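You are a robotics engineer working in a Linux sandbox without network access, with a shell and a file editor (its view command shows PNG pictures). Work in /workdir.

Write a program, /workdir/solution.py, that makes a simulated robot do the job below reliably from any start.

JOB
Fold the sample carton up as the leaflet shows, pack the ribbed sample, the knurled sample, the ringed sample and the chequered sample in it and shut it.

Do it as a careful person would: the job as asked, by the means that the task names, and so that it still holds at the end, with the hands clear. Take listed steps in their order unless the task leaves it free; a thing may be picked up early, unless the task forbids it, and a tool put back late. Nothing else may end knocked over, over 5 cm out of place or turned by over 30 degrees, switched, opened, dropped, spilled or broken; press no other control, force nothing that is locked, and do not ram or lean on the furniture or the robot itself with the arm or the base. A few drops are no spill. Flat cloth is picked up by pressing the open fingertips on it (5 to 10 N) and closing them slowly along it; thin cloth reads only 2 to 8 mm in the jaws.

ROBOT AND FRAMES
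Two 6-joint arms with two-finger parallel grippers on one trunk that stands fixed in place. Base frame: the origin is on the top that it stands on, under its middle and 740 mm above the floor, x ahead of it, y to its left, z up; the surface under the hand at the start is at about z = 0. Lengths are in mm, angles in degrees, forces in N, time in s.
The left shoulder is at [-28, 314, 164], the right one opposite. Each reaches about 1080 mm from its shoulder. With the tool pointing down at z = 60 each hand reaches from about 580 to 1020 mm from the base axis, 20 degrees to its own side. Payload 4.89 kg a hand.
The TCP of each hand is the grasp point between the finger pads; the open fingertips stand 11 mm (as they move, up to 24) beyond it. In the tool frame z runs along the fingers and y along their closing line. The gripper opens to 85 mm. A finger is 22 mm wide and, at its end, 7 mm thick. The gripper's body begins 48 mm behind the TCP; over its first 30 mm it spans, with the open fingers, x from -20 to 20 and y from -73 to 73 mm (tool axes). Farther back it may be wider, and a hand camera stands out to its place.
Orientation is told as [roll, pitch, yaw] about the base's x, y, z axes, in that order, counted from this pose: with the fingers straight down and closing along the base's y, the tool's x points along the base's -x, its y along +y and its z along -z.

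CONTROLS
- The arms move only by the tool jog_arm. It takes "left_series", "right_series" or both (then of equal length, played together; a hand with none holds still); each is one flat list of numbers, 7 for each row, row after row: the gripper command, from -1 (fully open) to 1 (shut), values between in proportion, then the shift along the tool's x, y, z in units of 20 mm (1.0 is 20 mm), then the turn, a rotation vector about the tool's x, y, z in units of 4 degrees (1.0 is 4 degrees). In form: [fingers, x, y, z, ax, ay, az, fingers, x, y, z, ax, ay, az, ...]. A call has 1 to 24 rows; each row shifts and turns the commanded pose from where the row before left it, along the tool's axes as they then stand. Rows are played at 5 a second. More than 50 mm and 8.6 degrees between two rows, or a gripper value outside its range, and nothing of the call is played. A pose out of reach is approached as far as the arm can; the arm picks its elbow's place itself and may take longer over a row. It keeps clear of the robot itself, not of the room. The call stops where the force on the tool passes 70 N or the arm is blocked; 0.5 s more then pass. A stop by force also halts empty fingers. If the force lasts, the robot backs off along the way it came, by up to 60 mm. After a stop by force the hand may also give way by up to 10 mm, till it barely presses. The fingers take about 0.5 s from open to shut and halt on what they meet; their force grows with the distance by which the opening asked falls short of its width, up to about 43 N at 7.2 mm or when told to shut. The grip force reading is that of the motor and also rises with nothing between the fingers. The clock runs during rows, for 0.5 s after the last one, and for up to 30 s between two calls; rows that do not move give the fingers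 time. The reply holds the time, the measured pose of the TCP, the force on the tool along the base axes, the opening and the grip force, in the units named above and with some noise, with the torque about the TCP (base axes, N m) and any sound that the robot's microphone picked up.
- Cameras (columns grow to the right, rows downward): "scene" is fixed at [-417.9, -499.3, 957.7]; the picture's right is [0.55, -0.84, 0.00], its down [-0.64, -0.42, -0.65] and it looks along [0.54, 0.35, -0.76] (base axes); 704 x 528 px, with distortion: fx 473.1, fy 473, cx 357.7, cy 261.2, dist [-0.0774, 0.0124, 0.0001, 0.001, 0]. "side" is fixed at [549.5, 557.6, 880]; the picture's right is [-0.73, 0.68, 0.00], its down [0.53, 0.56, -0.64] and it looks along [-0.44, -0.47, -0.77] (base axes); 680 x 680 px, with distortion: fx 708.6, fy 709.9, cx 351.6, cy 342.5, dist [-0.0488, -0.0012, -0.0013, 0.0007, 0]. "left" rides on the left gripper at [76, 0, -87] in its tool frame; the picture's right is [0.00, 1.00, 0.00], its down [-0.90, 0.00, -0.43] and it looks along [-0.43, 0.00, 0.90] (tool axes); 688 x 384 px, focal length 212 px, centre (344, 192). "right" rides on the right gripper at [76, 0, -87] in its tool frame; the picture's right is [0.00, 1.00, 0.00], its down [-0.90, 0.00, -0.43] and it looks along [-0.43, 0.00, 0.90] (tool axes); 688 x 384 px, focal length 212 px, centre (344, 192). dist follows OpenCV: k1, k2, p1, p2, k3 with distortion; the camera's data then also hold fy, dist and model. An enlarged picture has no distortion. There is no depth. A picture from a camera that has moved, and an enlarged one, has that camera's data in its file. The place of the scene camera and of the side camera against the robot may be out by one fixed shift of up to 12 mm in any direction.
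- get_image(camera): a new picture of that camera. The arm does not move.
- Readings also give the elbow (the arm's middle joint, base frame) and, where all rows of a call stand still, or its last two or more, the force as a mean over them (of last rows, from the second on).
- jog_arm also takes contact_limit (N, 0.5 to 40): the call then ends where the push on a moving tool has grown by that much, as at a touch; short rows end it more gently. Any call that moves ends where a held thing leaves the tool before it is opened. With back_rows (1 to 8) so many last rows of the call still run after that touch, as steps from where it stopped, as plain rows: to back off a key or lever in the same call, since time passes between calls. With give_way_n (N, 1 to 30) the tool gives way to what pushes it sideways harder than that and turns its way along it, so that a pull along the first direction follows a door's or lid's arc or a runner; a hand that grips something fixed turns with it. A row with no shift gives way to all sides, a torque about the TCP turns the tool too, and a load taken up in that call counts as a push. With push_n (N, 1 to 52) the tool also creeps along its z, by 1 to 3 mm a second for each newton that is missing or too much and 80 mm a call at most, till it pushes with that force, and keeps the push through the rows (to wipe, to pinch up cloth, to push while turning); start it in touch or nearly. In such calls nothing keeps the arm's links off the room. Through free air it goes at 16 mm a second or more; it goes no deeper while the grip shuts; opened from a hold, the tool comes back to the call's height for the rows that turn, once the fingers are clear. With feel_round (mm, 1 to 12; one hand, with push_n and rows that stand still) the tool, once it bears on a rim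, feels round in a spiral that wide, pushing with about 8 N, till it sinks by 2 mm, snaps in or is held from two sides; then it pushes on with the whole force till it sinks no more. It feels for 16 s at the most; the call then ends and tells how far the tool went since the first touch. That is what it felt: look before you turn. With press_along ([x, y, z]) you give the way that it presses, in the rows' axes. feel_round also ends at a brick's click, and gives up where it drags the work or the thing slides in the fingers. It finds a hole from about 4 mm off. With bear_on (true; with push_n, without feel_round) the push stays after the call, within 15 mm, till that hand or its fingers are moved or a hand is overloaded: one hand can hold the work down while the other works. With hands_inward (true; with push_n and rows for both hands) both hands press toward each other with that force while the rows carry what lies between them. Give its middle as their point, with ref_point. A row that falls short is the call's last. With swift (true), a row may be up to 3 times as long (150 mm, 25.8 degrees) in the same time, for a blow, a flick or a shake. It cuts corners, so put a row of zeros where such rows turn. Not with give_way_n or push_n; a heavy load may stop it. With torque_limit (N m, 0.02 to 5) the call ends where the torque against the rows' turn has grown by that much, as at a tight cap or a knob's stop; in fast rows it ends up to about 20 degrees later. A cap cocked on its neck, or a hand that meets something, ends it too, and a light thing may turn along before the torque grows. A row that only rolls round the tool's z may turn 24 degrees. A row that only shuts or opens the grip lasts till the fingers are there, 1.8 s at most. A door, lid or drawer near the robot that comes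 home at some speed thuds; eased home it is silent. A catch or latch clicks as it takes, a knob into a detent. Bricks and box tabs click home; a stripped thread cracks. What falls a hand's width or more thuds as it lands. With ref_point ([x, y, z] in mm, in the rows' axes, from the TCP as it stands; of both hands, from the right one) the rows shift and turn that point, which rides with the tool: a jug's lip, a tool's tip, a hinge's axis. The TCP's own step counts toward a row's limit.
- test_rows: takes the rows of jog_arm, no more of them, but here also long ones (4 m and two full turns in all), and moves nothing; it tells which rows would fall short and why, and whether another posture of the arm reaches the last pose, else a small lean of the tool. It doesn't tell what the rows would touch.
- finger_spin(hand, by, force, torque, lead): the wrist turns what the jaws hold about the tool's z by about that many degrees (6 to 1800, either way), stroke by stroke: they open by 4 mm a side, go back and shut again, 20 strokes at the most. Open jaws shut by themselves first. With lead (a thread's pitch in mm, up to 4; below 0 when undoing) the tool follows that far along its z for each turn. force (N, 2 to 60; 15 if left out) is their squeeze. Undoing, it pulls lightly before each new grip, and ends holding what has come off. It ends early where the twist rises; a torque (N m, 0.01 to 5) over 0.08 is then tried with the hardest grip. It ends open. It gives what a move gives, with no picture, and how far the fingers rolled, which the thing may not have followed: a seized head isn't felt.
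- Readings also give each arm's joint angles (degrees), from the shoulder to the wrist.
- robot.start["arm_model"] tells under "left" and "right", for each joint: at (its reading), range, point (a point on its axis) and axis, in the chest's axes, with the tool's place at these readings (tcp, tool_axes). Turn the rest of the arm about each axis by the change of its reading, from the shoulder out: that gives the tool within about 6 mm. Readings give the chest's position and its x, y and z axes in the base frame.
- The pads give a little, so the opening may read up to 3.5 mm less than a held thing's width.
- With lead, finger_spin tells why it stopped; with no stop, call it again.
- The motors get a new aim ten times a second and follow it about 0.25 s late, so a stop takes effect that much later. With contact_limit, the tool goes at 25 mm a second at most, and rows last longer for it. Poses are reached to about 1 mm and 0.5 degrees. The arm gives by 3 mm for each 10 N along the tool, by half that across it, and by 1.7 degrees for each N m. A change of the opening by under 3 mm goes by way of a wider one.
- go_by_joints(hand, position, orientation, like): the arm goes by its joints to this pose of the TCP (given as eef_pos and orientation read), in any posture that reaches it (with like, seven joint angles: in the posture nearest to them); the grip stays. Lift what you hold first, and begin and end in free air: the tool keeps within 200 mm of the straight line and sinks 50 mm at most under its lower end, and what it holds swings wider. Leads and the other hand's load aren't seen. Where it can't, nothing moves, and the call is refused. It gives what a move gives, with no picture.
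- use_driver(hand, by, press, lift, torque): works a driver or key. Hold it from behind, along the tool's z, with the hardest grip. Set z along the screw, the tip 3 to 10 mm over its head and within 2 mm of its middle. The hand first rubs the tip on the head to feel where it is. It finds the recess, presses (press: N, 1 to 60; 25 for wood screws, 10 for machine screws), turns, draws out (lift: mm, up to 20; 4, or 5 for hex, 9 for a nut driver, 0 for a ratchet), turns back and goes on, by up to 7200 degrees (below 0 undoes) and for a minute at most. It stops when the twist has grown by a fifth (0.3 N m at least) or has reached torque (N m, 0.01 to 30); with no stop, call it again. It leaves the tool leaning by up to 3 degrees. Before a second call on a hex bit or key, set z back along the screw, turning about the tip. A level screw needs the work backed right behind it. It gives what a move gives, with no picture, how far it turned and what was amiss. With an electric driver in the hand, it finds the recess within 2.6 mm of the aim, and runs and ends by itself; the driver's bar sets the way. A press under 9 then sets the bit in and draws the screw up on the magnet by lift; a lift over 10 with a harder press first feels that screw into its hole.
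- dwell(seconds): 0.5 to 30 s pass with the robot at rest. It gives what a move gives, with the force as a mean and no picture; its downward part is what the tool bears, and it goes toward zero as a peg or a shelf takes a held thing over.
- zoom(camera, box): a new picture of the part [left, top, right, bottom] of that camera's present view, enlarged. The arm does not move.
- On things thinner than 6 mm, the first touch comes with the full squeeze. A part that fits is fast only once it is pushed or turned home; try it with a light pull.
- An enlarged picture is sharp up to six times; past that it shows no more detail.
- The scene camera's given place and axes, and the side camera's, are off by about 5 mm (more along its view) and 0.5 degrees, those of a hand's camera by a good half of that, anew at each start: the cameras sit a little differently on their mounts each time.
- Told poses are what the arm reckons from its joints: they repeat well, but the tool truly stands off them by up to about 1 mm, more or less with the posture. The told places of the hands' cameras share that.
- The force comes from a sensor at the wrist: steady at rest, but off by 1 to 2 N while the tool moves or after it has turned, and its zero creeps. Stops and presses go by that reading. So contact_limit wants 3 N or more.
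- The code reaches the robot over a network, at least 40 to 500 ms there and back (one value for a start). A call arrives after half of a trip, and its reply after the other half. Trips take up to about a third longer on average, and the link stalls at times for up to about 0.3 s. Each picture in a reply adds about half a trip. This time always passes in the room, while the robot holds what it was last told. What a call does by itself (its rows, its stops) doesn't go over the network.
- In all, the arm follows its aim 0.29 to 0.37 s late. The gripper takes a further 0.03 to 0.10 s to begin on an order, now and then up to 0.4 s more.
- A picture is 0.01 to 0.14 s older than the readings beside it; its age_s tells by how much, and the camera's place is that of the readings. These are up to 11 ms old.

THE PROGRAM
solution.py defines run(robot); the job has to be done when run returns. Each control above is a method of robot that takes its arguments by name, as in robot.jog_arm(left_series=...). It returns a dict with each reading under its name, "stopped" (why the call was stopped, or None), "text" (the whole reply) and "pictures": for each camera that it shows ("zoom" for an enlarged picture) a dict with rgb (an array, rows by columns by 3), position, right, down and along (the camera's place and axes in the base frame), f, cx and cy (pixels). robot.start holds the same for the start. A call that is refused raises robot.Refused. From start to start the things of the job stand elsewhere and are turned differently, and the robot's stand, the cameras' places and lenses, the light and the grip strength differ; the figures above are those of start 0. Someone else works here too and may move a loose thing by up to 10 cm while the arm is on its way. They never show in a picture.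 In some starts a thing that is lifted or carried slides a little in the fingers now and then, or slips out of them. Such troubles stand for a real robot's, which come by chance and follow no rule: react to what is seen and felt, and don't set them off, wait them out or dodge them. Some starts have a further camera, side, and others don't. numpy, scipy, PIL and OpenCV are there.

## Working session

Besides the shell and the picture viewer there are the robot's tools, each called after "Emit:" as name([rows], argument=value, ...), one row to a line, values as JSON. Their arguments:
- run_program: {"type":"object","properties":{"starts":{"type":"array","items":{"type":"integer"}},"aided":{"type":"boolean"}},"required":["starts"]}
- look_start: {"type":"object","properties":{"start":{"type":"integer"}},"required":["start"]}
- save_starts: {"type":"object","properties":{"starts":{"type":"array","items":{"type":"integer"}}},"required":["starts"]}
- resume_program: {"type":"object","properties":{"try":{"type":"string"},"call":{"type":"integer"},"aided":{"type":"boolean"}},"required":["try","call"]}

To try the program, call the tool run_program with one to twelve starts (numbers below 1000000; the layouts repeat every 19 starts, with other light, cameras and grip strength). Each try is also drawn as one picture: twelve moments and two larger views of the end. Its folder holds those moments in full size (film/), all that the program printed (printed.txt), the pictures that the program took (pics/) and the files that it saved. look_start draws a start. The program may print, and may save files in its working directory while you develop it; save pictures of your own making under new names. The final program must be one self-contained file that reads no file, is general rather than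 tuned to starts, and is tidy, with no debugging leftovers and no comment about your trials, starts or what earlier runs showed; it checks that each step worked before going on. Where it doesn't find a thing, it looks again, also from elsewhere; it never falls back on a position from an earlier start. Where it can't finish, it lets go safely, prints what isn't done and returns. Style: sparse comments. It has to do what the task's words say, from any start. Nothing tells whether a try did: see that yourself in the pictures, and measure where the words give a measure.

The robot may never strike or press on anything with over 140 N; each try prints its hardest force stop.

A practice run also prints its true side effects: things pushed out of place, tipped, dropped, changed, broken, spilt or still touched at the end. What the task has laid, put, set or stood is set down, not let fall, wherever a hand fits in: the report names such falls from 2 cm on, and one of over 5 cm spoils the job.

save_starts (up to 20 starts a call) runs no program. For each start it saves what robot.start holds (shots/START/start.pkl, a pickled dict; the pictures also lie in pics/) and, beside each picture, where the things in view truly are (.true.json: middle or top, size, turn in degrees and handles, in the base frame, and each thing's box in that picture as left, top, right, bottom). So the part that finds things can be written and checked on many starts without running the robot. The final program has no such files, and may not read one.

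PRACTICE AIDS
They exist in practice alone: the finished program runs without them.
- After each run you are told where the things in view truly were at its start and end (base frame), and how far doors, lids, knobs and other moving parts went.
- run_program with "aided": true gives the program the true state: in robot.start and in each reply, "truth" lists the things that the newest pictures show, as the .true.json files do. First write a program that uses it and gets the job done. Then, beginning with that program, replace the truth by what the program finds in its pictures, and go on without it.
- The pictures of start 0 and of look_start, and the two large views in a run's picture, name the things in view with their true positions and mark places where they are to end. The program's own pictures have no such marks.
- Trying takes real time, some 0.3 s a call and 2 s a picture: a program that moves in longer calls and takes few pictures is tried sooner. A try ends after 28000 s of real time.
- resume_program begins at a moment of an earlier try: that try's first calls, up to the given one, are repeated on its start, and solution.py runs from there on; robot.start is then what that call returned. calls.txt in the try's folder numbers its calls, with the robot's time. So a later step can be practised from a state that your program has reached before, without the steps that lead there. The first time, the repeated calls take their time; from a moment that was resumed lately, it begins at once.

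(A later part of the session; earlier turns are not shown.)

```bash
cd /workdir; cat job.py
```

```text
class Eyes(Planner):
    """Keeps up with where things are."""

    def __init__(self, robot):
        super().__init__(robot)
        self.cameras = {h: Camera() for h in SIDE}
        self.creases = []
        self.latched = self.sure = self.alarmed = False

    def picture(self, h, points=None):
        """A picture from a hand, enlarged round the points if any are given."""
        balls = np.vstack([self.read(k).arm(k).all[0] for k in SIDE] + [MAST])
        if points is None:
            return View(self.cameras[h], self.robot.get_image(camera=h)['pictures'][h], balls)
        whole, at = self.robot.start['pictures'][h], self.read(h)
        p = (points - at.tcp[0] - at.R[0] @ EYE) @ at.R[0] @ LENS.T
        size = V(*whole['rgb'].shape[1::-1])
        p = np.clip(p[:, :2] / np.maximum(p[:, 2:], 1) * whole['f'] + (whole['cx'], whole['cy']), 0, size)
        half = size / 2 * min(1, ((np.ptp(p, axis=0) + 44) / size).max())
        middle = np.clip((p.min(0) + p.max(0)) / 2, half, size - half)
        box = np.rint(np.r_[middle - half, middle + half]).astype(int).tolist()
        return View(self.cameras[h], self.robot.zoom(camera=h, box=box)['pictures']['zoom'], balls)

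    def viewpoints(self, points, hands=SIDE, turns=(0, 180), aside=0 * Z):
        """Poses from which a hand sees most of the points, the best first."""
        middle, found = (points.min(0) + points.max(0)) / 2 * (1, 1, 0) + aside, []
        shifts = [V(x, y, z) for z in (0, 70, 140) for x, y in ((0, 0), (50, 0), (-50, 0), (0, 70), (0, -70), (100, 0))]
        options = [(d, turn + off, np.linalg.norm(d) / 5 + abs(off) / 2) for d in shifts for turn in turns for off in (0, 22, -22, 45, -45)]
        poses = joined(view_pose(middle + Z * 330 + d, self.place[2] + turn) for d, turn, _ in options)
        for h in hands:
            A, room = poses.arm(h), self.room(h, poses, PARK[OTHER[h]], self.place)
            travel = abs(A.q - self.at[h].arm(h).q).max(1)
            for i in np.flatnonzero(room > 14):
                eye = poses.tcp[i] + poses.R[i] @ EYE
                p = (points - eye) @ poses.R[i] @ LENS.T
                seen = (abs(p[:, :2]) < p[:, 2:] * (1.5, .85)).all(1) & ~behind_balls(eye, points, np.vstack([A.all[i], MAST]))
                found.append((options[i][2] + travel[i] / 10 - min(room[i], 35) / 2 - 300 * seen.mean(), h, poses[i]))
        return [f[1:] for f in sorted(found, key=lambda f: f[0])]

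    def go_look(self, points, **options):
        """Takes a hand to the best viewpoint that it can get to; tells which hand."""
        for h, goal in self.viewpoints(points, **options)[:24:3]:
            try:
                self.arrange({h: goal, OTHER[h]: PARK[OTHER[h]]})
                return h
            except Failed:
                self.retreat()
        raise Failed('no hand gets to a place to look from')

    def overview(self, shift):
        views = []
        for x, high in ((420, 600), (150, 520)):
            with suppress(Failed):
                self.arrange({h: view_pose(V(x, 230 * s - 30, high) + shift, 180) for h, s in SIDE.items()})
            views += [self.picture(h) for h in SIDE]
        return views

    def survey(self):
        """Finds the things from high up, and learns the cameras' errors from the flat blank."""
        self.blocks, views = [(500, 0, 0, 250, 600, 280, 0)], []
        self.must({h: at.shifted(Z * max(0, 345 - at.tip[0, 2])) for h, at in self.at.items()})
        for shift in OVERVIEWS:
            views += self.overview(shift)
            for camera in self.cameras.values():
                camera.table = np.median(np.vstack([v.colours(TABLE) for v in views if v.camera is camera]), 0)
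            place = hunt(views, 'card', carton_rim(self.shape), V(210, 50, 0), (240, 400), 180, 16, 2)
            if place is not None and self.take_stock(views):
                self.place = place
                self.calibrate()
                self.take_stock(views)
                return self.look()
        raise Failed('the blank, the leaflet and the four samples are not all to be seen')

    def take_stock(self, views):
        leaflet = hunt(views, 'paper', LEAFLET_RIM, V(400, 0, -90), (200, 400), 90, 20, 3)
        coloured = [hunt(views, name, sample_rim(7), V(250, -100, 0), (300, 500), 45, 12, 3) for name in SAMPLES[:3]]
        coloured = [at for at in coloured if at is not None]
        if leaflet is None or not coloured:
            return False
        board = hunt(views, 'board', BOARD_RIM, np.median(coloured, 0), (130, 130), 90, 9, 3)
        if board is None:
            return False
        self.blocks = [(*leaflet, 210, 96.5, 270, 146), (*board, 158, 45, 25, 0)]
        return all([self.find_sample(views, name, board, 220) for name in SAMPLES])

    def calibrate(self):
        for _ in range(3):
            views = []
            for h, turns in ((h, turns) for h in SIDE for turns in ((0,), (90, 270), (180,))):
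                rim = to_base(self.place, self.shape.rim)
                with suppress(Failed):
                    view = self.picture(self.go_look(rim, hands=[h], turns=turns), rim)
                    place, _ = fit_carton([view], self.place, self.shape, [], (24, 12, 6, 3))
                    if edges_found([view], place, self.shape, 5)[0] > .7 and abs(place - self.place).max() < 20:
                        views.append(view)
                    elif self.look() and abs(place - self.place).max() > 20:
                        views = []
            self.place, _ = fit_carton(views, self.place, self.shape, [], (20, 10, 6, 4, 3, 2, 2), [*self.cameras.values()])
            if all(edges_found([v], self.place, self.shape)[0] > .8 for v in views) and len({v.camera for v in views}) == 2:
                return
            self.look()

    def moved_to(self, place):
        """Notes the carton's new place and that of the samples in it."""
        for name, (x, y, yaw, z) in self.samples.items():
            p = to_carton(self.place, V(x, y, z))
            if abs(p[:2]).max() < 75:
                self.samples[name] = V(*to_base(place, p)[:2], yaw + place[2] - self.place[2], z)
        self.place = place

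    def measure(self, view, place):
        """Fits the carton to a view from a guess of its place; tells the share of its edges that is found."""
        place, shape = read_carton(view, place, self.shape, self.creases, DOUBLE_WALL if self.latched else ())
        found, tried = edges_found([view], place, shape)
        return found * min(1, tried / 130), place, shape

    def look(self):
        """Looks down on the carton and measures its place and creases; seeks it if it is not where it was."""
        for attempt, aside in enumerate((0 * Z, 0 * Z, V(70, 60, 40), V(60, -90, 70), V(-40, 90, 110))):
            rim = to_base(self.place, self.shape.rim)
            h = self.go_look(rim, aside=aside)
            view = self.picture(h, rim)
            found, place, shape = self.measure(view, self.place)
            if found > .82 - .05 * attempt:
                self.sure = abs(place - self.place).max() < 3
                self.moved_to(place)
                self.shape = shape
                return view
            wide = [self.picture(h)] + (self.overview(OVERVIEWS[attempt - 1]) if attempt > 1 else [])
            guess = hunt(wide, 'card', carton_rim(self.shape), self.place, (140, 140), 50, 12, 3)
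            if guess is not None:
                better, place, shape = self.measure(wide[0], guess)
                if better > found:
                    self.moved_to(place)
                    self.shape = shape
        raise Failed('the carton cannot be made out')

    def floor_at(self, at):
        if block_gap(V(*at[:2], 0, 0)[None], self.blocks[1]) < 0:
            return 7
        uv = to_carton(self.place, V(*at[:2], 0))[:2] if self.place is not None else V(999, 999)
        under = (uv @ BOUNDS[:, :2] + BOUNDS[:, 2]).max(1) < 0
        return 3 * any(on and name not in self.shape.raised for name, on in zip(PANELS, under))

    def find_sample(self, views, name, near, span):
        """Notes where the sample stands, if the views show it within span of near."""
        at = hunt(views, name, sample_rim(self.floor_at(near)), near[:3], (span, span), 45, 8, 2)
        if at is not None:
            at = hunt(views, name, sample_rim(self.floor_at(at)), at, (10, 10), 8, 4, .5)
        if at is not None:
            self.samples[name] = V(*at, self.floor_at(at))
        return at is not None

    def seek_sample(self, name):
        """Looks for a sample that is not where it was: from above, then slantwise from all round."""
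        last = self.samples[name]
        around = V(*last[:2], 10) + np.mgrid[-110:111:55, -110:111:55, 0:1].reshape(3, -1).T
        for aside in (0 * Z, *(level(a) * 190 for a in (-90, 0, -45, 90, -135, 45))):
            with suppress(Failed):
                views = [self.picture(self.go_look(around, turns=(0, 90, 180, 270), aside=aside))]
                if self.find_sample(views, name, last, 170):
                    return self.find_board(views)
        for shift in OVERVIEWS:
            if self.find_sample(self.overview(shift), name, V(250, 0, 0), 480):
                return
        raise Failed('the %s sample is nowhere to be seen' % name)

    def find_board(self, views):
        board = hunt(views, 'board', BOARD_RIM, V(*self.blocks[1][:3]), (120, 120), 30, 9, 3)
        if board is not None and abs(np.cross(level(board[2]), board - self.blocks[1][:3])[2]) > 12:
            self.blocks[1] = (*board, *self.blocks[1][3:])


class Job(Eyes):
    def approach(self, goals):
        """Brings the hands over their goals, and down if the carton is still where it was seen."""
        self.arrange({**PARK, **{h: g.shifted(Z * 62) for h, g in goals.items()}})
        self.confirm(goals)
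        self.lower(goals)

    def confirm(self, hands):
        # After an alarm that a fresh look did not bear out, the look counts.
        alarm = carton_moved([self.picture(h) for h in hands], self.place, self.shape)
        self.alarmed = alarm and not (self.alarmed and self.sure)
        if self.alarmed:
            raise Failed('the carton is not where it was')

    def carry(self, way):
        """Slides the carton over the table: by a wall if one stands, else under a pressing finger."""
        way = self.straighten(way)
        h, grip, n = self.grip_for(way)
        if self.shape.raised:
            held = pose(grip.tip[0], grip.R[0], 7.5 if abs(grip.tip[0, 1] - 83) < 1 else 0)
            self.approach({h: grip.placed(self.place)})
            self.must({h: held[[0, 0, 0]].placed(self.place)})
            if not 1 < self.width(h) - held.w[0] < 6:
                raise Failed('the wall is not between the fingers')
        else:
            grip, held = grip.shifted(Z * 3), grip.shifted(-Z * 6)
            self.approach({h: grip.placed(self.place)})
            self.must({h: held[[0, 0]].placed(self.place)}, step=1.2)
        self.must({h: joined(held.placed(at) for at in [*way[:n], way[n - 1]])})
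        self.moved_to(way[n - 1])
        self.must({h: (grip[[0, 0]] + grip.shifted(Z * 50)).placed(self.place)})

    def position(self, tasks, fit):
        """Moves the carton till one of the tasks can be done; tells how."""
        for moves in range(8):
            how, route = self.plan(tasks, fit, moves)
            if len(route) == 1:
                return how
            self.carry(route)
            self.look()
        raise Failed('the carton cannot be brought into reach')

    def prepare(self, tasks):
        """Places the carton, holds it down and brings the other hand to the start of one of the tasks."""
        task, W, way, hold, _ = self.position(tasks, self.fit)
        self.tried[way['name'], W] += 1
        path, hold = way['path'].placed(self.place), hold.placed(self.place)
        self.approach({W: path[0], OTHER[W]: hold.shifted(Z * 2.5)})
        if not self.possible({W: path}):
            raise Failed('the fold is out of reach')
        self.hold(OTHER[W], 40 if hold.tip[0, 2] < 30 else 20)
        return task, W, way

    def ahead(self, d):
        return rv(Z, self.place[2]) @ d

    def fold_panel(self, task, W, way):
        out, args = self.ahead(PANELS[task.name][2]), way['args']
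        fold = fold_path(*args, way['top']).placed(self.place)
        if self.shape[task.name] < 25:
            d, over = self.bear(W, pry_path(*args).placed(self.place)[0], out, 17)
            self.must({W: pry_path(*args, over).placed(self.place).shifted(d)})
            fold = fold.shifted(d)
        self.must({W: fold + fold[[-1, -1]]})
        # A crease that is held bent springs back less; the flap is to stay springy.
        self.dwell(.5 if task.name == 'flap' else 9)
        self.must({W: fold[[-3, -5, -7, -8, -9]] + fold[-9].shifted(out * 6 + Z * 50)})

    def fold_ear(self, task, W, way):
        self.must({W: way['path'][1:].placed(self.place)})

    def stand_front(self, task, W, way):
        u, R = way['args']
        args = V(u, 141.7, 1.5), Y, 3.8 + front_edge(u), R
        d, over = self.bear(W, pry_path(*args).placed(self.place)[0], self.ahead(Y), 16)
        stand = stand_path(u, R)
        self.must({W: (pry_path(*args, over, 45) + stand[0].shifted(Z * 3) + stand).placed(self.place).shifted(d)})

    def roll_front(self, task, W, way):
        """Rolls the front wall over the ears; the other hand then presses on its top till both tabs click home."""
        H, roll = OTHER[W], way['path'].placed(self.place)
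        self.clicks = 0
        self.must({W: roll[1:]})
        self.shape = self.shape.but(DOUBLE_WALL)
        self.release()
        presses, used = [task.then[k].placed(self.place) for k in self.follow(task, way, W, self.place)[1][:40]], []
        for press in presses:
            if self.clicks < 2 and len(used) < 5 and all(abs(press.R - p.R).max() > .1 or abs(press.tip - p.tip).max() > 40 for p in used):
                used.append(press)
                with suppress(Failed):
                    self.arrange({H: press})
                    self.press_wall(W, press)
        self.grip(W, 34)
        self.must({W: self.at[W].shifted(-self.at[W].R[0, :, 2] * 60)})
        self.holder = H
        if self.clicks < 2:
            raise Failed('the tabs do not click home')
        self.latched = True

    def press_wall(self, W, press):
        H = OTHER[W]
        idle = self.force(H)[2]
        for w in (8.5, 14):
            self.grip(W, w)
            for dz in range(9, 34, 3):
                stop = self.play({H: press.shifted(-Z * dz)[[0, 0]]}, step=1.5)
                if stop or self.force(H)[2] - idle > (24 if self.clicks >= 2 else 40):
                    break
            self.play({H: press.shifted(-Z * 3)})
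            self.grip(W, 8.5)
            if stop or self.clicks >= 2:
                return

    def raise_lid(self, task, W, way):
        path = way['path'].placed(self.place)
        self.must({W: path[1:5]}, step=20)
        if self.width(W) < 1:
            raise Failed('the wing is not between the fingers')
        self.must({W: path[5:26]})
        self.dwell(8)
        self.must({W: path[26:]})

    def shut_lid(self, task, W, way):
        """One hand brings the lid down, wings inside; the other lets go of the front wall and tucks the flap in."""
        H = OTHER[W]
        lid = lambda *angles: joined(lid_pose(*way['args'], a) for a in angles).placed(self.place)
        self.must({W: way['path'][1:].placed(self.place)})
        self.release()
        self.shape = task.shapes[-1]
        k = self.follow(task, way, W, self.place)[1][0]
        tuck = lambda angles: joined(tuck_pose(*task.then_args[k], a, f) for a, f in angles).placed(self.place)
        self.arrange({H: task.then[k][0].placed(self.place)})
        self.must({W: lid(58, 60, 62, 64, 66, 68, 68)})
        self.must({H: tuck([(68, 25)]).shifted(Z * 8) + tuck((68, f) for f in (25, 40, 50, 58, 66, 74, 74, 82, 90, 96, 102, 102))})
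        down = 70, 72, 74, 76, 78, 79, 79
        self.must({W: lid(*down), H: tuck((a, 102) for a in down)})
        self.must({H: self.at[H].shifted(self.ahead(Y * 20 + Z * 6))}, step=7)
        self.must({W: lid(82, 85, 88, 90, 92, 92)})
        at = self.at[W]
        self.must({W: at.shifted(self.ahead(-Y * 6)) + at.shifted(-at.R[0, :, 2] * 70)}, step=10)

    def recover(self, why):
        print('Trying again:', why)
        self.setbacks += 1
        self.retreat()

    def fold(self, creases, least, make_task, act, after):
        """Works at the creases till each is seen to stand at the least angle or more."""
        self.setbacks, self.creases = 0, [name for crease in creases for name in after(crease)]
        for _ in range(4 + 2 * len(creases)):
            todo = [name for name in creases if self.shape[name] < least]
            if not todo:
                return
            try:
                task, W, way = self.prepare([make_task(self.shape, name) for name in todo])
                act(task, W, way)
                self.release()
                self.shape, self.setbacks = self.shape.but(after(task.name)), 0
            except Failed as why:
                self.recover(why)
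            self.look()
        if any(self.shape[name] < least for name in creases):
            raise Failed('the card does not stay folded')

    def inside(self, name):
        """How far the sample in the carton keeps off where the wings and the flap come down; None if it is not in it."""
        x, y, yaw, _ = self.samples[name]
        u, v, _ = to_carton(self.place, to_base((x, y, yaw), sample_rim(0)[:, 0])).T
        if max(abs(u).max(), abs(v).max()) < 90:
            return min(72 - abs(u).max(), 73 - v.max())

    def holding(self, h):
        if not 40 < self.width(h) < 50:
            raise Failed('the sample is not between the fingers')

    def free_slots(self, name):
        others = [to_carton(self.place, V(*b[:2], 0)) for b in self.sample_blocks(name)]
        free = [all(abs(p - q)[:2].max() > 44 for q in others) for p, _ in SLOTS]
        # The fingers at a side slot reach over the next end slot, so the side slots are filled first.
        slots = [slot for k, slot in enumerate(SLOTS) if free[k] and (k < 2 or not free[k - 2])]
        if not slots:
            raise Failed('there is no free place in the carton')
        return slots

    def pack_sample(self, name):
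        task, h, i, j = self.position([Packing(name, self.samples[name], self.shape, self.free_slots(name))], self.fit_sample)
        self.tried[name, h, i] += 1
        seen, grip, put = self.samples[name], task.grips[i].opened(64), task.puts[j].placed(self.place).opened(36)
        self.arrange({**PARK, h: grip.placed(seen).shifted(Z * 62)})
        views = [self.picture(h)]
        if not self.find_sample(views, name, seen, 130):
            self.seek_sample(name)
        if abs(self.samples[name] - seen).max() > 12 or abs(self.samples[name] - seen)[3] > 0:
            self.find_board(views)
            raise Failed('the sample is not where it was')
        self.lower({h: grip.placed(self.samples[name])})
        self.grip(h, 36)
        self.holding(h)
        self.loaded, self.picked, self.handled = h, self.at[h], True
        self.must({h: self.at[h].shifted(Z * 20)}, step=10, carrying=True)
        self.arrange({h: put.shifted(Z * 75)})
        self.holding(h)
        self.confirm([h])
        self.must({h: put.shifted(Z * 30)}, step=22, carrying=True)
        self.set_down()

    def pack(self):
        """Puts each sample into a slot; one that ends up in the lid's way is set again."""
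        self.setbacks, self.creases = 0, []
        for _ in range(14):
            room = {name: self.inside(name) for name in SAMPLES}
            todo = [name for name in SAMPLES if room[name] is not None and room[name] < 0 and self.tried[name] < 2]
            todo += sorted((name for name in SAMPLES if room[name] is None), key=lambda name: self.tried[name])
            if not todo:
                return
            self.handled = False
            try:
                self.pack_sample(todo[0])
            except Failed as why:
                self.recover(why)
                self.tried[todo[0]] += 1
            view = self.look()
            for name in SAMPLES:
                if not self.find_sample([view], name, self.place, 64) and name == todo[0] and self.handled:
                    self.seek_sample(name)
        raise Failed('not all samples are in the carton')

    def steps(self):
        sides, wings = ([(name, s) for s in (1, -1)] for name in ('side', 'wing'))
        ears = [('ear', s, t) for s in (1, -1) for t in (1, -1)]
        side_up = lambda name: {name: 87, ('ear', name[1], 1): -13, ('ear', name[1], -1): -13}
        return {
            'find the carton and the samples': self.survey,
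            'fold up the sides': lambda: self.fold(sides, 80, side_task, self.fold_panel, side_up),
            'turn in the ears': lambda: self.fold(ears, 68, ear_task, self.fold_ear, lambda name: {name: 83}),
            'raise the front wall': lambda: self.fold(['front'], 10, stand_task, self.stand_front, lambda _: {'front': 16, 'top': 7, 'inner': 7}),
            'roll the front wall over': lambda: self.fold(['front'], 82, roll_task, self.roll_front, lambda _: DOUBLE_WALL),
            'crease the flap': lambda: self.fold(['flap'], 42, flap_task, self.fold_panel, lambda name: {name: 53}),
            'crease the wings': lambda: self.fold(wings, 86, wing_task, self.fold_panel, lambda name: {name: 93}),
            'raise the back wall': lambda: self.fold(['back'], 27, lift_task, self.raise_lid, lambda name: {name: 38, 'lid': 0}),
            'pack the samples': self.pack,
            'shut the lid': lambda: self.fold(['lid'], 88, shut_task, self.shut_lid, lambda _: STANCES['lid'][1])}


def run(robot):
    job = Job(robot)
    steps = job.steps()
    try:
        for title in list(steps):
            steps[title]()
            del steps[title]
    except (Failed, robot.Refused) as why:
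        print('Not done: %s. Reason: %s.' % ('; '.join(steps), why))
        job.retreat()
```

```bash
cd /workdir; cat lib0.py kin.py core.py model.py
```

```text
"""Folds the sample carton with two hands, packs the four samples in it and shuts it."""
import math
import re
from collections import Counter
from contextlib import suppress
from functools import cached_property

import cv2
import numpy as np
from scipy import ndimage
from scipy.sparse import csr_matrix
from scipy.sparse.csgraph import dijkstra
from scipy.spatial import cKDTree
from scipy.spatial.transform import Rotation as Rot

X, Y, Z = np.eye(3)
SIDE = {'left': 1., 'right': -1.}
OTHER = {'left': 'right', 'right': 'left'}


class Failed(Exception):
    pass


def V(*a):
    return np.array(a, float)


def unit(a):
    return a / np.linalg.norm(a, axis=-1, keepdims=True)


def dot(a, b):
    return (a * b).sum(-1)


def cs(a):
    return math.cos(math.radians(a)), math.sin(math.radians(a))


def level(a):
    return V(*cs(a), 0)


def rv(axis, deg):
    return cv2.Rodrigues(unit(axis) * math.radians(deg))[0]


def tool(cam, toward=X, tilt=0.):
    """Fingers down with the camera on the side cam, then the wrist leant toward a level direction."""
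    return rv(np.cross(Z, toward), tilt) @ np.stack([cam, np.cross(cam, Z), -Z], 1)


# The arms

LIMITS = np.array([[-170, 170], [-95, 112], [2, 164], [-66, 273], [-170, 170], [-175, 175]], float)


def arm_ik(h, P, R):
    """Elbow-up joint angles (N, 6), a reach mask and the link points for TCP poses."""
    s = SIDE[h]
    foot = V(60, 420 * s, 164)
    z = R[:, :, 2]
    w = P - z * 242
    r = np.hypot(w[:, 0] - foot[0], w[:, 1] - foot[1])
    a = np.arctan2(w[:, 1] - foot[1], w[:, 0] - foot[0]) + s * np.arcsin(134 / np.maximum(r, 135))
    d = np.stack([np.cos(a), np.sin(a), 0 * a], 1)
    n = np.stack([-d[:, 1], d[:, 0], 0 * a], 1)
    a5 = np.cross(z, n)
    a5 /= np.maximum(np.linalg.norm(a5, axis=1), 1e-6)[:, None]
    w1 = w - a5 * 100
    x, y = dot(w1 - foot, d), w1[:, 2] - foot[2]
    c = (x * x + y * y - 425 ** 2 - 392 ** 2) / (2 * 425 * 392)
    ok = (r > 136) & (abs(c) < 1)
    c = np.clip(c, -1, 1)
    q3 = np.arccos(c)
    q2 = np.arctan2(x, y) - np.arctan2(392 * np.sin(q3), 425 + 392 * c)
    q4 = q2 + q3 + np.pi / 2 - np.arctan2(dot(a5, d), a5[:, 2])
    q5 = np.arccos(np.clip(-s * dot(z, n), -1, 1))
    q6 = -s * np.arctan2(dot(R[:, :, 1], a5), -dot(R[:, :, 0], a5))
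    q = np.degrees(np.stack([-s * a, q2, q3, q4, q5, q6], 1))
    q[:, 0] = (q[:, 0] + 180) % 360 - 180
    q[:, 3] = (q[:, 3] + 76) % 360 - 76
    elbow = foot + 425 * (d * np.sin(q2)[:, None] + Z * np.cos(q2)[:, None])
    return q, ok, (foot + 0 * w, -s * n, elbow, w1, w, a5)


def arm_fk(h, q):
    s = SIDE[h]
    q1, q2, q3, q4, q5, q6 = np.radians(q).T[:, :, None]
    d = X * np.cos(q1) - Y * s * np.sin(q1)
    m = s * np.cross(d, Z)
    along = lambda a: d * np.sin(a) + Z * np.cos(a)
    a5 = along(q2 + q3 + np.pi / 2 - q4)
    z = m * np.cos(q5) + along(q2 + q3 + np.pi - q4) * np.sin(q5)
    x = -a5 * np.cos(q6) + s * np.cross(z, a5) * np.sin(q6)
    P = V(60, 420 * s, 164) + 425 * along(q2) + 392 * along(q2 + q3) + 134 * m + 100 * a5 + 242 * z
    return P, np.stack([x, np.cross(z, x), z], 2)


def tip_z(w):
    return np.interp(w, [0, 20, 42, 65, 85], [24, 23.6, 21.7, 17.3, 11])


def hand_balls(w):
    t, f, B = tip_z(w), w / 85, []
    for s in (-1, 1):
        B += [[0, s * (w / 2 + 2), t - 10, 11], [0, s * (w / 2 + 2), t - 26, 12], [0, s * (w / 2 + 17), t - 50, 17],
              [0, s * (39 + 27 * f), -45 - 18 * f, 15], [0, s * (53 + 11 * f), -64 - 21 * f, 14]]
    B += [[0, 0, -62, 20], [0, 22, -82, 22], [0, -22, -82, 22], [0, 0, -120, 39], [0, 0, -150, 39],
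          [-43, 0, -103, 23], [78, 0, -102, 22], [52, 0, -117, 14]]
    return np.array(B, float)


def chain(a, b, r, n):
    t = np.linspace(0, 1, n)[:, None]
    c = a[..., None, :] + (b - a)[..., None, :] * t
    return np.concatenate([c, np.full(c.shape[:-1] + (1,), r)], -1).astype(np.float32)


class Arm:
    """An arm at N poses, as rows of balls (x, y, z, radius)."""

    def __init__(self, h, P, R, w=0.):
        P, R = np.reshape(P, (-1, 3)), np.reshape(R, (-1, 3, 3))
        self.q, self.ok, (foot, m, e, w1, wc, a5) = arm_ik(h, P, R)
        z = R[:, :, 2]
        H = np.stack([hand_balls(x) for x in w]) if np.ndim(w) else hand_balls(w)[None]
        c = H[..., :3] @ R.transpose(0, 2, 1) + P[:, None]
        self.hand = np.concatenate([c, H[..., 3:] + 0 * c[..., :1]], -1).astype(np.float32)
        cat = lambda *a: np.concatenate(a, 1)
        self.root = cat(chain(foot - Z * 130, foot + Z * 15, 68, 4), chain(foot + m * 50, foot + m * 150, 74, 3),
                        chain(foot + m * 138, e + m * 138, 66, 9)[:, 1:])
        self.fore = cat(chain(e + m * 150, e + m * 75, 98, 1), chain(e + m * 75, e, 70, 2), chain(e + m * 7, w1 - m * 134, 55, 10)[:, 1:])
        self.wrist = cat(chain(w1 - m * 140, w1, 43, 4), chain(w1 + a5 * 45, wc, 43, 2), chain(wc - z * 20, wc + z * 65, 41, 3))
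        self.end = cat(self.wrist, self.hand)
        self.all = cat(self.root, self.fore, self.end)

    def room(self):
        """Millimetres to spare from the arm's own limits and links, the mast, the table and the wall behind it."""
        joints = np.minimum(self.q - LIMITS[:, 0], LIMITS[:, 1] - self.q).min(1)
        bent = np.minimum(self.q[:, 4], 180 - self.q[:, 4]) - 15
        r = np.min([4 * joints, 4 * bent, gap(self.end, self.root) - 25, gap(self.hand, self.fore) - 13,
                    gap(self.all[:, 7:], MAST), (self.wrist[..., 2] - self.wrist[..., 3]).min(1) - 10,
                    665 - (self.all[..., 0] + self.all[..., 3]).max(1)], 0)
        return np.where(self.ok, r, -200)


def gap(A, B):
    a, b = A[..., :3], np.swapaxes(B[..., :3], -1, -2)
    d2 = (a * a).sum(-1)[..., None] + (b * b).sum(-2)[..., None, :] - 2 * (a @ b)
    return (np.sqrt(np.maximum(d2, 0)) - A[..., 3:] - B[..., None, :, 3]).min((-1, -2))


def apart(A, B):
    """Room between the two arms; their thick links want more of it."""
    return np.min([gap(A.all, B.all), gap(A.end, B.all[:, :28]) - 12, gap(A.all[:, :28], B.end) - 12], 0)


MAST = np.vstack([chain(V(0, 0, 20), V(0, 0, 70), 47, 2), chain(V(-90, 0, 108), V(50, 0, 108), 32, 6),
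                  chain(V(0, 0, 120), V(-150, 0, 770), 25, 20), [(-120, 0, 830, 80)]])


def block_gap(B, block):
    """Distance of balls to a block (x, y, yaw, half length, half depth, height, run of its sloping front)."""
    x, y, yaw, hl, hd, top, run = block
    c, s = math.cos(math.radians(yaw)), math.sin(math.radians(yaw))
    dx, dy = B[..., 0] - x, B[..., 1] - y
    a, b, z = dx * c + dy * s, dy * c - dx * s, B[..., 2]
    out = np.maximum(abs(b) - hd, z - top)
    out = np.maximum(out, (z * run - (b + hd) * top) / math.hypot(top, run))
    side = abs(a) - hl
    d = np.where((out > 0) & (side > 0), np.hypot(out, side), np.maximum(out, side))
    return (d - B[..., 3]).min(-1)


def tip_corner(R, way):
    """From the middle of the shut fingertips to their corner that leads along way."""
    return sum(R[:, i] * half * np.clip(200 * (R[:, i] @ way), -1, 1) for i, half in ((0, 11), (1, 6.5)))


class Path:
    """Fingertip places, tool axes and openings."""

    def __init__(self, steps):
        steps = list(steps)
        if not steps:
            raise Failed('the fingers find no room')
        self.tip, self.R, self.w = (np.array(x, float) for x in zip(*steps))

    def __len__(self):
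        return len(self.w)

    def __iter__(self):
        return zip(self.tip, self.R, self.w)

    def __getitem__(self, i):
        return Path([(self.tip[k], self.R[k], self.w[k]) for k in np.atleast_1d(np.arange(len(self))[i])])

    def __add__(self, other):
        return Path([*self, *other])

    def shifted(self, d):
        return Path(zip(self.tip + d, self.R, self.w))

    def placed(self, at):
        return Path(zip(to_base(at, self.tip), rv(Z, at[2]) @ self.R, self.w))

    def opened(self, w):
        """The same poses of the wrist with another opening."""
        return Path(zip(self.tcp + self.R[:, :, 2] * tip_z(w), self.R, np.full(len(self), w)))

    def few(self, n):
        return self[np.unique(np.linspace(0, len(self) - 1, n).astype(int))]

    @property
    def tcp(self):
        return self.tip - self.R[:, :, 2] * tip_z(self.w)[:, None]

    def arm(self, h):
        return Arm(h, self.tcp, self.R, self.w)

    def dense(self, step=45., turn=8.):
        out = [next(iter(self))]
        for (p, R, w), (q, Q, v) in zip(self, list(self)[1:]):
            r = Rot.from_matrix(R.T @ Q).as_rotvec()
            far = np.linalg.norm(q - Q[:, 2] * tip_z(v) - p + R[:, 2] * tip_z(w))
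            n = max(1, math.ceil(far / step), math.ceil(np.degrees(np.linalg.norm(r)) / turn))
            out += [(p + (q - p) * k / n, R @ cv2.Rodrigues(r * k / n)[0], w + (v - w) * k / n) for k in range(1, n + 1)]
        return Path(out)

    def rows(self):
        P, R, out = self.tcp, self.R, []
        for k in range(1, len(self)):
            out += [np.clip(1 - 2 * self.w[k] / 85, -1, 1), *(R[k - 1].T @ (P[k] - P[k - 1]) / 20),
                    *(Rot.from_matrix(R[k - 1].T @ R[k]).as_rotvec(degrees=True) / 4)]
        return [float(x) for x in out]


def pose(tip, R, w=0.):
    return Path([(tip, R, w)])


def joined(paths):
    return Path(step for path in paths for step in path)


def evened(paths):
    """The paths of both hands, the shorter one waiting at its end."""
    n = max(map(len, paths.values()))
    return {h: p[np.minimum(np.arange(n), len(p) - 1)] for h, p in paths.items()}


class Hands:
    """Plays paths and keeps track of where the hands were told to be."""

    def __init__(self, robot):
        self.robot, self.last, self.clicks = robot, robot.start, 0
        self.at = {h: self.read(h, self.width(h)) for h in SIDE}

    def read(self, h, w=None):
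        w = self.at[h].w[0] if w is None else w
        R = Rot.from_euler('xyz', self.last[h + '_orientation'], degrees=True).as_matrix() * (-1, 1, -1)
        return pose(V(*self.last[h + '_eef_pos']) + R[:, 2] * tip_z(w), R, w)

    def force(self, h):
        return V(*self.last[h + '_wrist_force'])

    def width(self, h):
        return self.last[h + '_grip_width']

    def play(self, paths, step=45., carrying=False, **options):
        """Runs the paths; tells why if the robot stopped on the way."""
        for _ in range(60):
            paths = evened({h: (self.at[h] + p).dense(step) for h, p in paths.items()})
            n = max(map(len, paths.values()))
            self.last = self.robot.jog_arm(**{h + '_series': p[:25].rows() for h, p in paths.items()}, **options)
            self.clicks += str(self.last.get('heard')).count('click')
            stop = self.last['stopped']
            row = re.search(r'row (\d+)', stop or '')
            done = min(n - 1, int(row[1]) if row else 24)
            for h, p in paths.items():
                off = np.linalg.norm(self.read(h, p.w[done]).tip - p.tip[done])
                slack = (4 if h + ' hand out of reach' in self.last['text'] else 14) + np.linalg.norm(self.force(h)) / 2
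                if not stop and 'push_n' not in options and off > slack:
                    stop = 'the %s arm fell short' % h
            for h, p in paths.items():
                self.at[h] = self.read(h, p.w[done]) if stop or 'push_n' in options else p[done]
            # Card that springs off a pushing finger counts as a lost load; that is no reason to end.
            if stop and (carrying or 'left the tool' not in stop):
                return stop
            if not stop and done == n - 1:
                return None
            paths = {h: p[done + (not stop):] for h, p in paths.items()}
        return 'the hands make no headway'

    def possible(self, paths):
        rows = {h + '_series': p.few(25).rows() for h, p in paths.items()}
        try:
            return 'fall short' not in self.robot.test_rows(**rows)['text']
        except self.robot.Refused:
            return True

    def must(self, paths, **options):
        stop = self.play(paths, **options)
        if stop:
            raise Failed(stop)

    def grip(self, h, w):
        self.must({h: self.at[h].opened(w)[[0, 0, 0]]})

    def dwell(self, seconds):
        self.last = self.robot.dwell(seconds=seconds)


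# The carton, in a frame at the middle of its base: u along x, v along y toward the front wall

def mirrored(half):
    return half + [(-u, v) for u, v in half[::-1]]


def blank():
    """Each panel of the flat blank: parent, a point on its crease, the way out from there, outline."""
    P = {'base': (None, None, None, mirrored([(81.5, -86.5), (81.5, 86.5)])),
         'front': ('base', (0, 86.5), Y, mirrored([(82, 86.5), (82, 138)])),
         'top': ('front', (0, 138), Y, mirrored([(79, 138), (79, 145.5)])),
         'inner': ('top', (0, 145.5), Y, mirrored([(78, 145.5), (76, 192.7)])),
         'back': ('base', (0, -86.5), -Y, mirrored([(81, -137.5), (81, -86.5)])),
         'lid': ('back', (0, -137.5), -Y, mirrored([(76.5, -300.5), (76.5, -137.5)])),
         'flap': ('lid', (0, -300.5), -Y, mirrored([(60, -344), (71, -300.5)]))}
    for s in (1, -1):
        P['side', s] = 'base', (81.5 * s, 0), X * s, [(u * s, v) for u, v in ((81.5, -83), (131.5, -83), (131.5, 83), (81.5, 83))]
        P['wing', s] = 'lid', (76.5 * s, 0), X * s, [
            (u * s, v) for u, v in ((76.5, -294), (119.5, -277), (119.5, -190), (107, -167), (90, -149), (76.5, -142))]
        for t in (1, -1):
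            P['ear', s, t] = ('side', s), (0, 83 * t), Y * t, [
                (u * s, v * t) for u, v in ((84, 83), (130, 83), (130, 121), (120.5, 141.5), (84, 141.5))]
    return P


PANELS = blank()
DOUBLE_WALL = {'front': 90, 'top': 80, 'inner': 100, **{('side', s): 89.5 for s in (1, -1)},
               **{('ear', s, t): 90 if t > 0 else 85 for s in (1, -1) for t in (1, -1)}}


class Shape:
    """The carton in its own frame with its creases at the given angles."""

    def __init__(self, folds):
        self.folds, self.T = folds, {}
        for name, (parent, crease, out, _) in PANELS.items():
            R, t = self.T[parent] if parent else (np.eye(3), 0 * Z)
            if folds.get(name):
                c, Q = V(*crease, 1.5), rv(V(out[1], -out[0], 0), folds[name])
                R, t = R @ Q, R @ (c - Q @ c) + t
            self.T[name] = R, t

    @cached_property
    def raised(self):
        return [name for name, panel in PANELS.items() if self.points(name, panel[3])[:, 2].max() > 4]

    @cached_property
    def rim(self):
        rim = []
        for name, panel in PANELS.items():
            corners = self.points(name, panel[3])
            for a, b in zip(corners, np.roll(corners, 1, 0)):
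                rim += list(np.linspace(a, b, 1 + int(np.linalg.norm(a - b) / 25), endpoint=False))
        # A flat panel may lie under the mast's foot, but not the lid once its edges stand up.
        if 'flap' in self.raised:
            rim += list(self.points('lid', [(u, v) for u in (-76, -25, 25, 76) for v in (-140, -180, -220, -260)], 5))
        return np.array(rim)

    @cached_property
    def tall(self):
        return self.rim[self.rim[:, 2] > 85][::2]

    def frames(self, at):
        """The axes and origins of all panels in the base frame."""
        R, t = (np.array(x) for x in zip(*self.T.values()))
        return rv(Z, at[2]) @ R, to_base(at, t)

    def points(self, name, uv, z=1.5):
        R, t = self.T[name]
        return np.c_[uv, np.full(len(uv), z)] @ R.T + t

    def __getitem__(self, name):
        return self.folds.get(name, 0)

    def but(self, changes):
        return Shape({**self.folds, **changes})

    def gap(self, balls):
        """Distance of rows of balls to the raised panels."""
        d = np.full(len(balls), 99.)
        for name in self.raised:
            (R, t), uv = self.T[name], np.array(PANELS[name][3])
            p = (balls[..., :3] - t) @ R
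            off = p - np.clip(p, [*uv.min(0), 0], [*uv.max(0), 3])
            d = np.minimum(d, (np.linalg.norm(off, axis=-1) - balls[..., 3]).min(-1))
        return d


def to_base(at, p):
    return p @ rv(Z, at[2]).T + V(at[0], at[1], 0)


def to_carton(at, p):
    q = np.array(p, float)
    q[..., :3] = (q[..., :3] - V(at[0], at[1], 0)) @ rv(Z, at[2])
    return q
```

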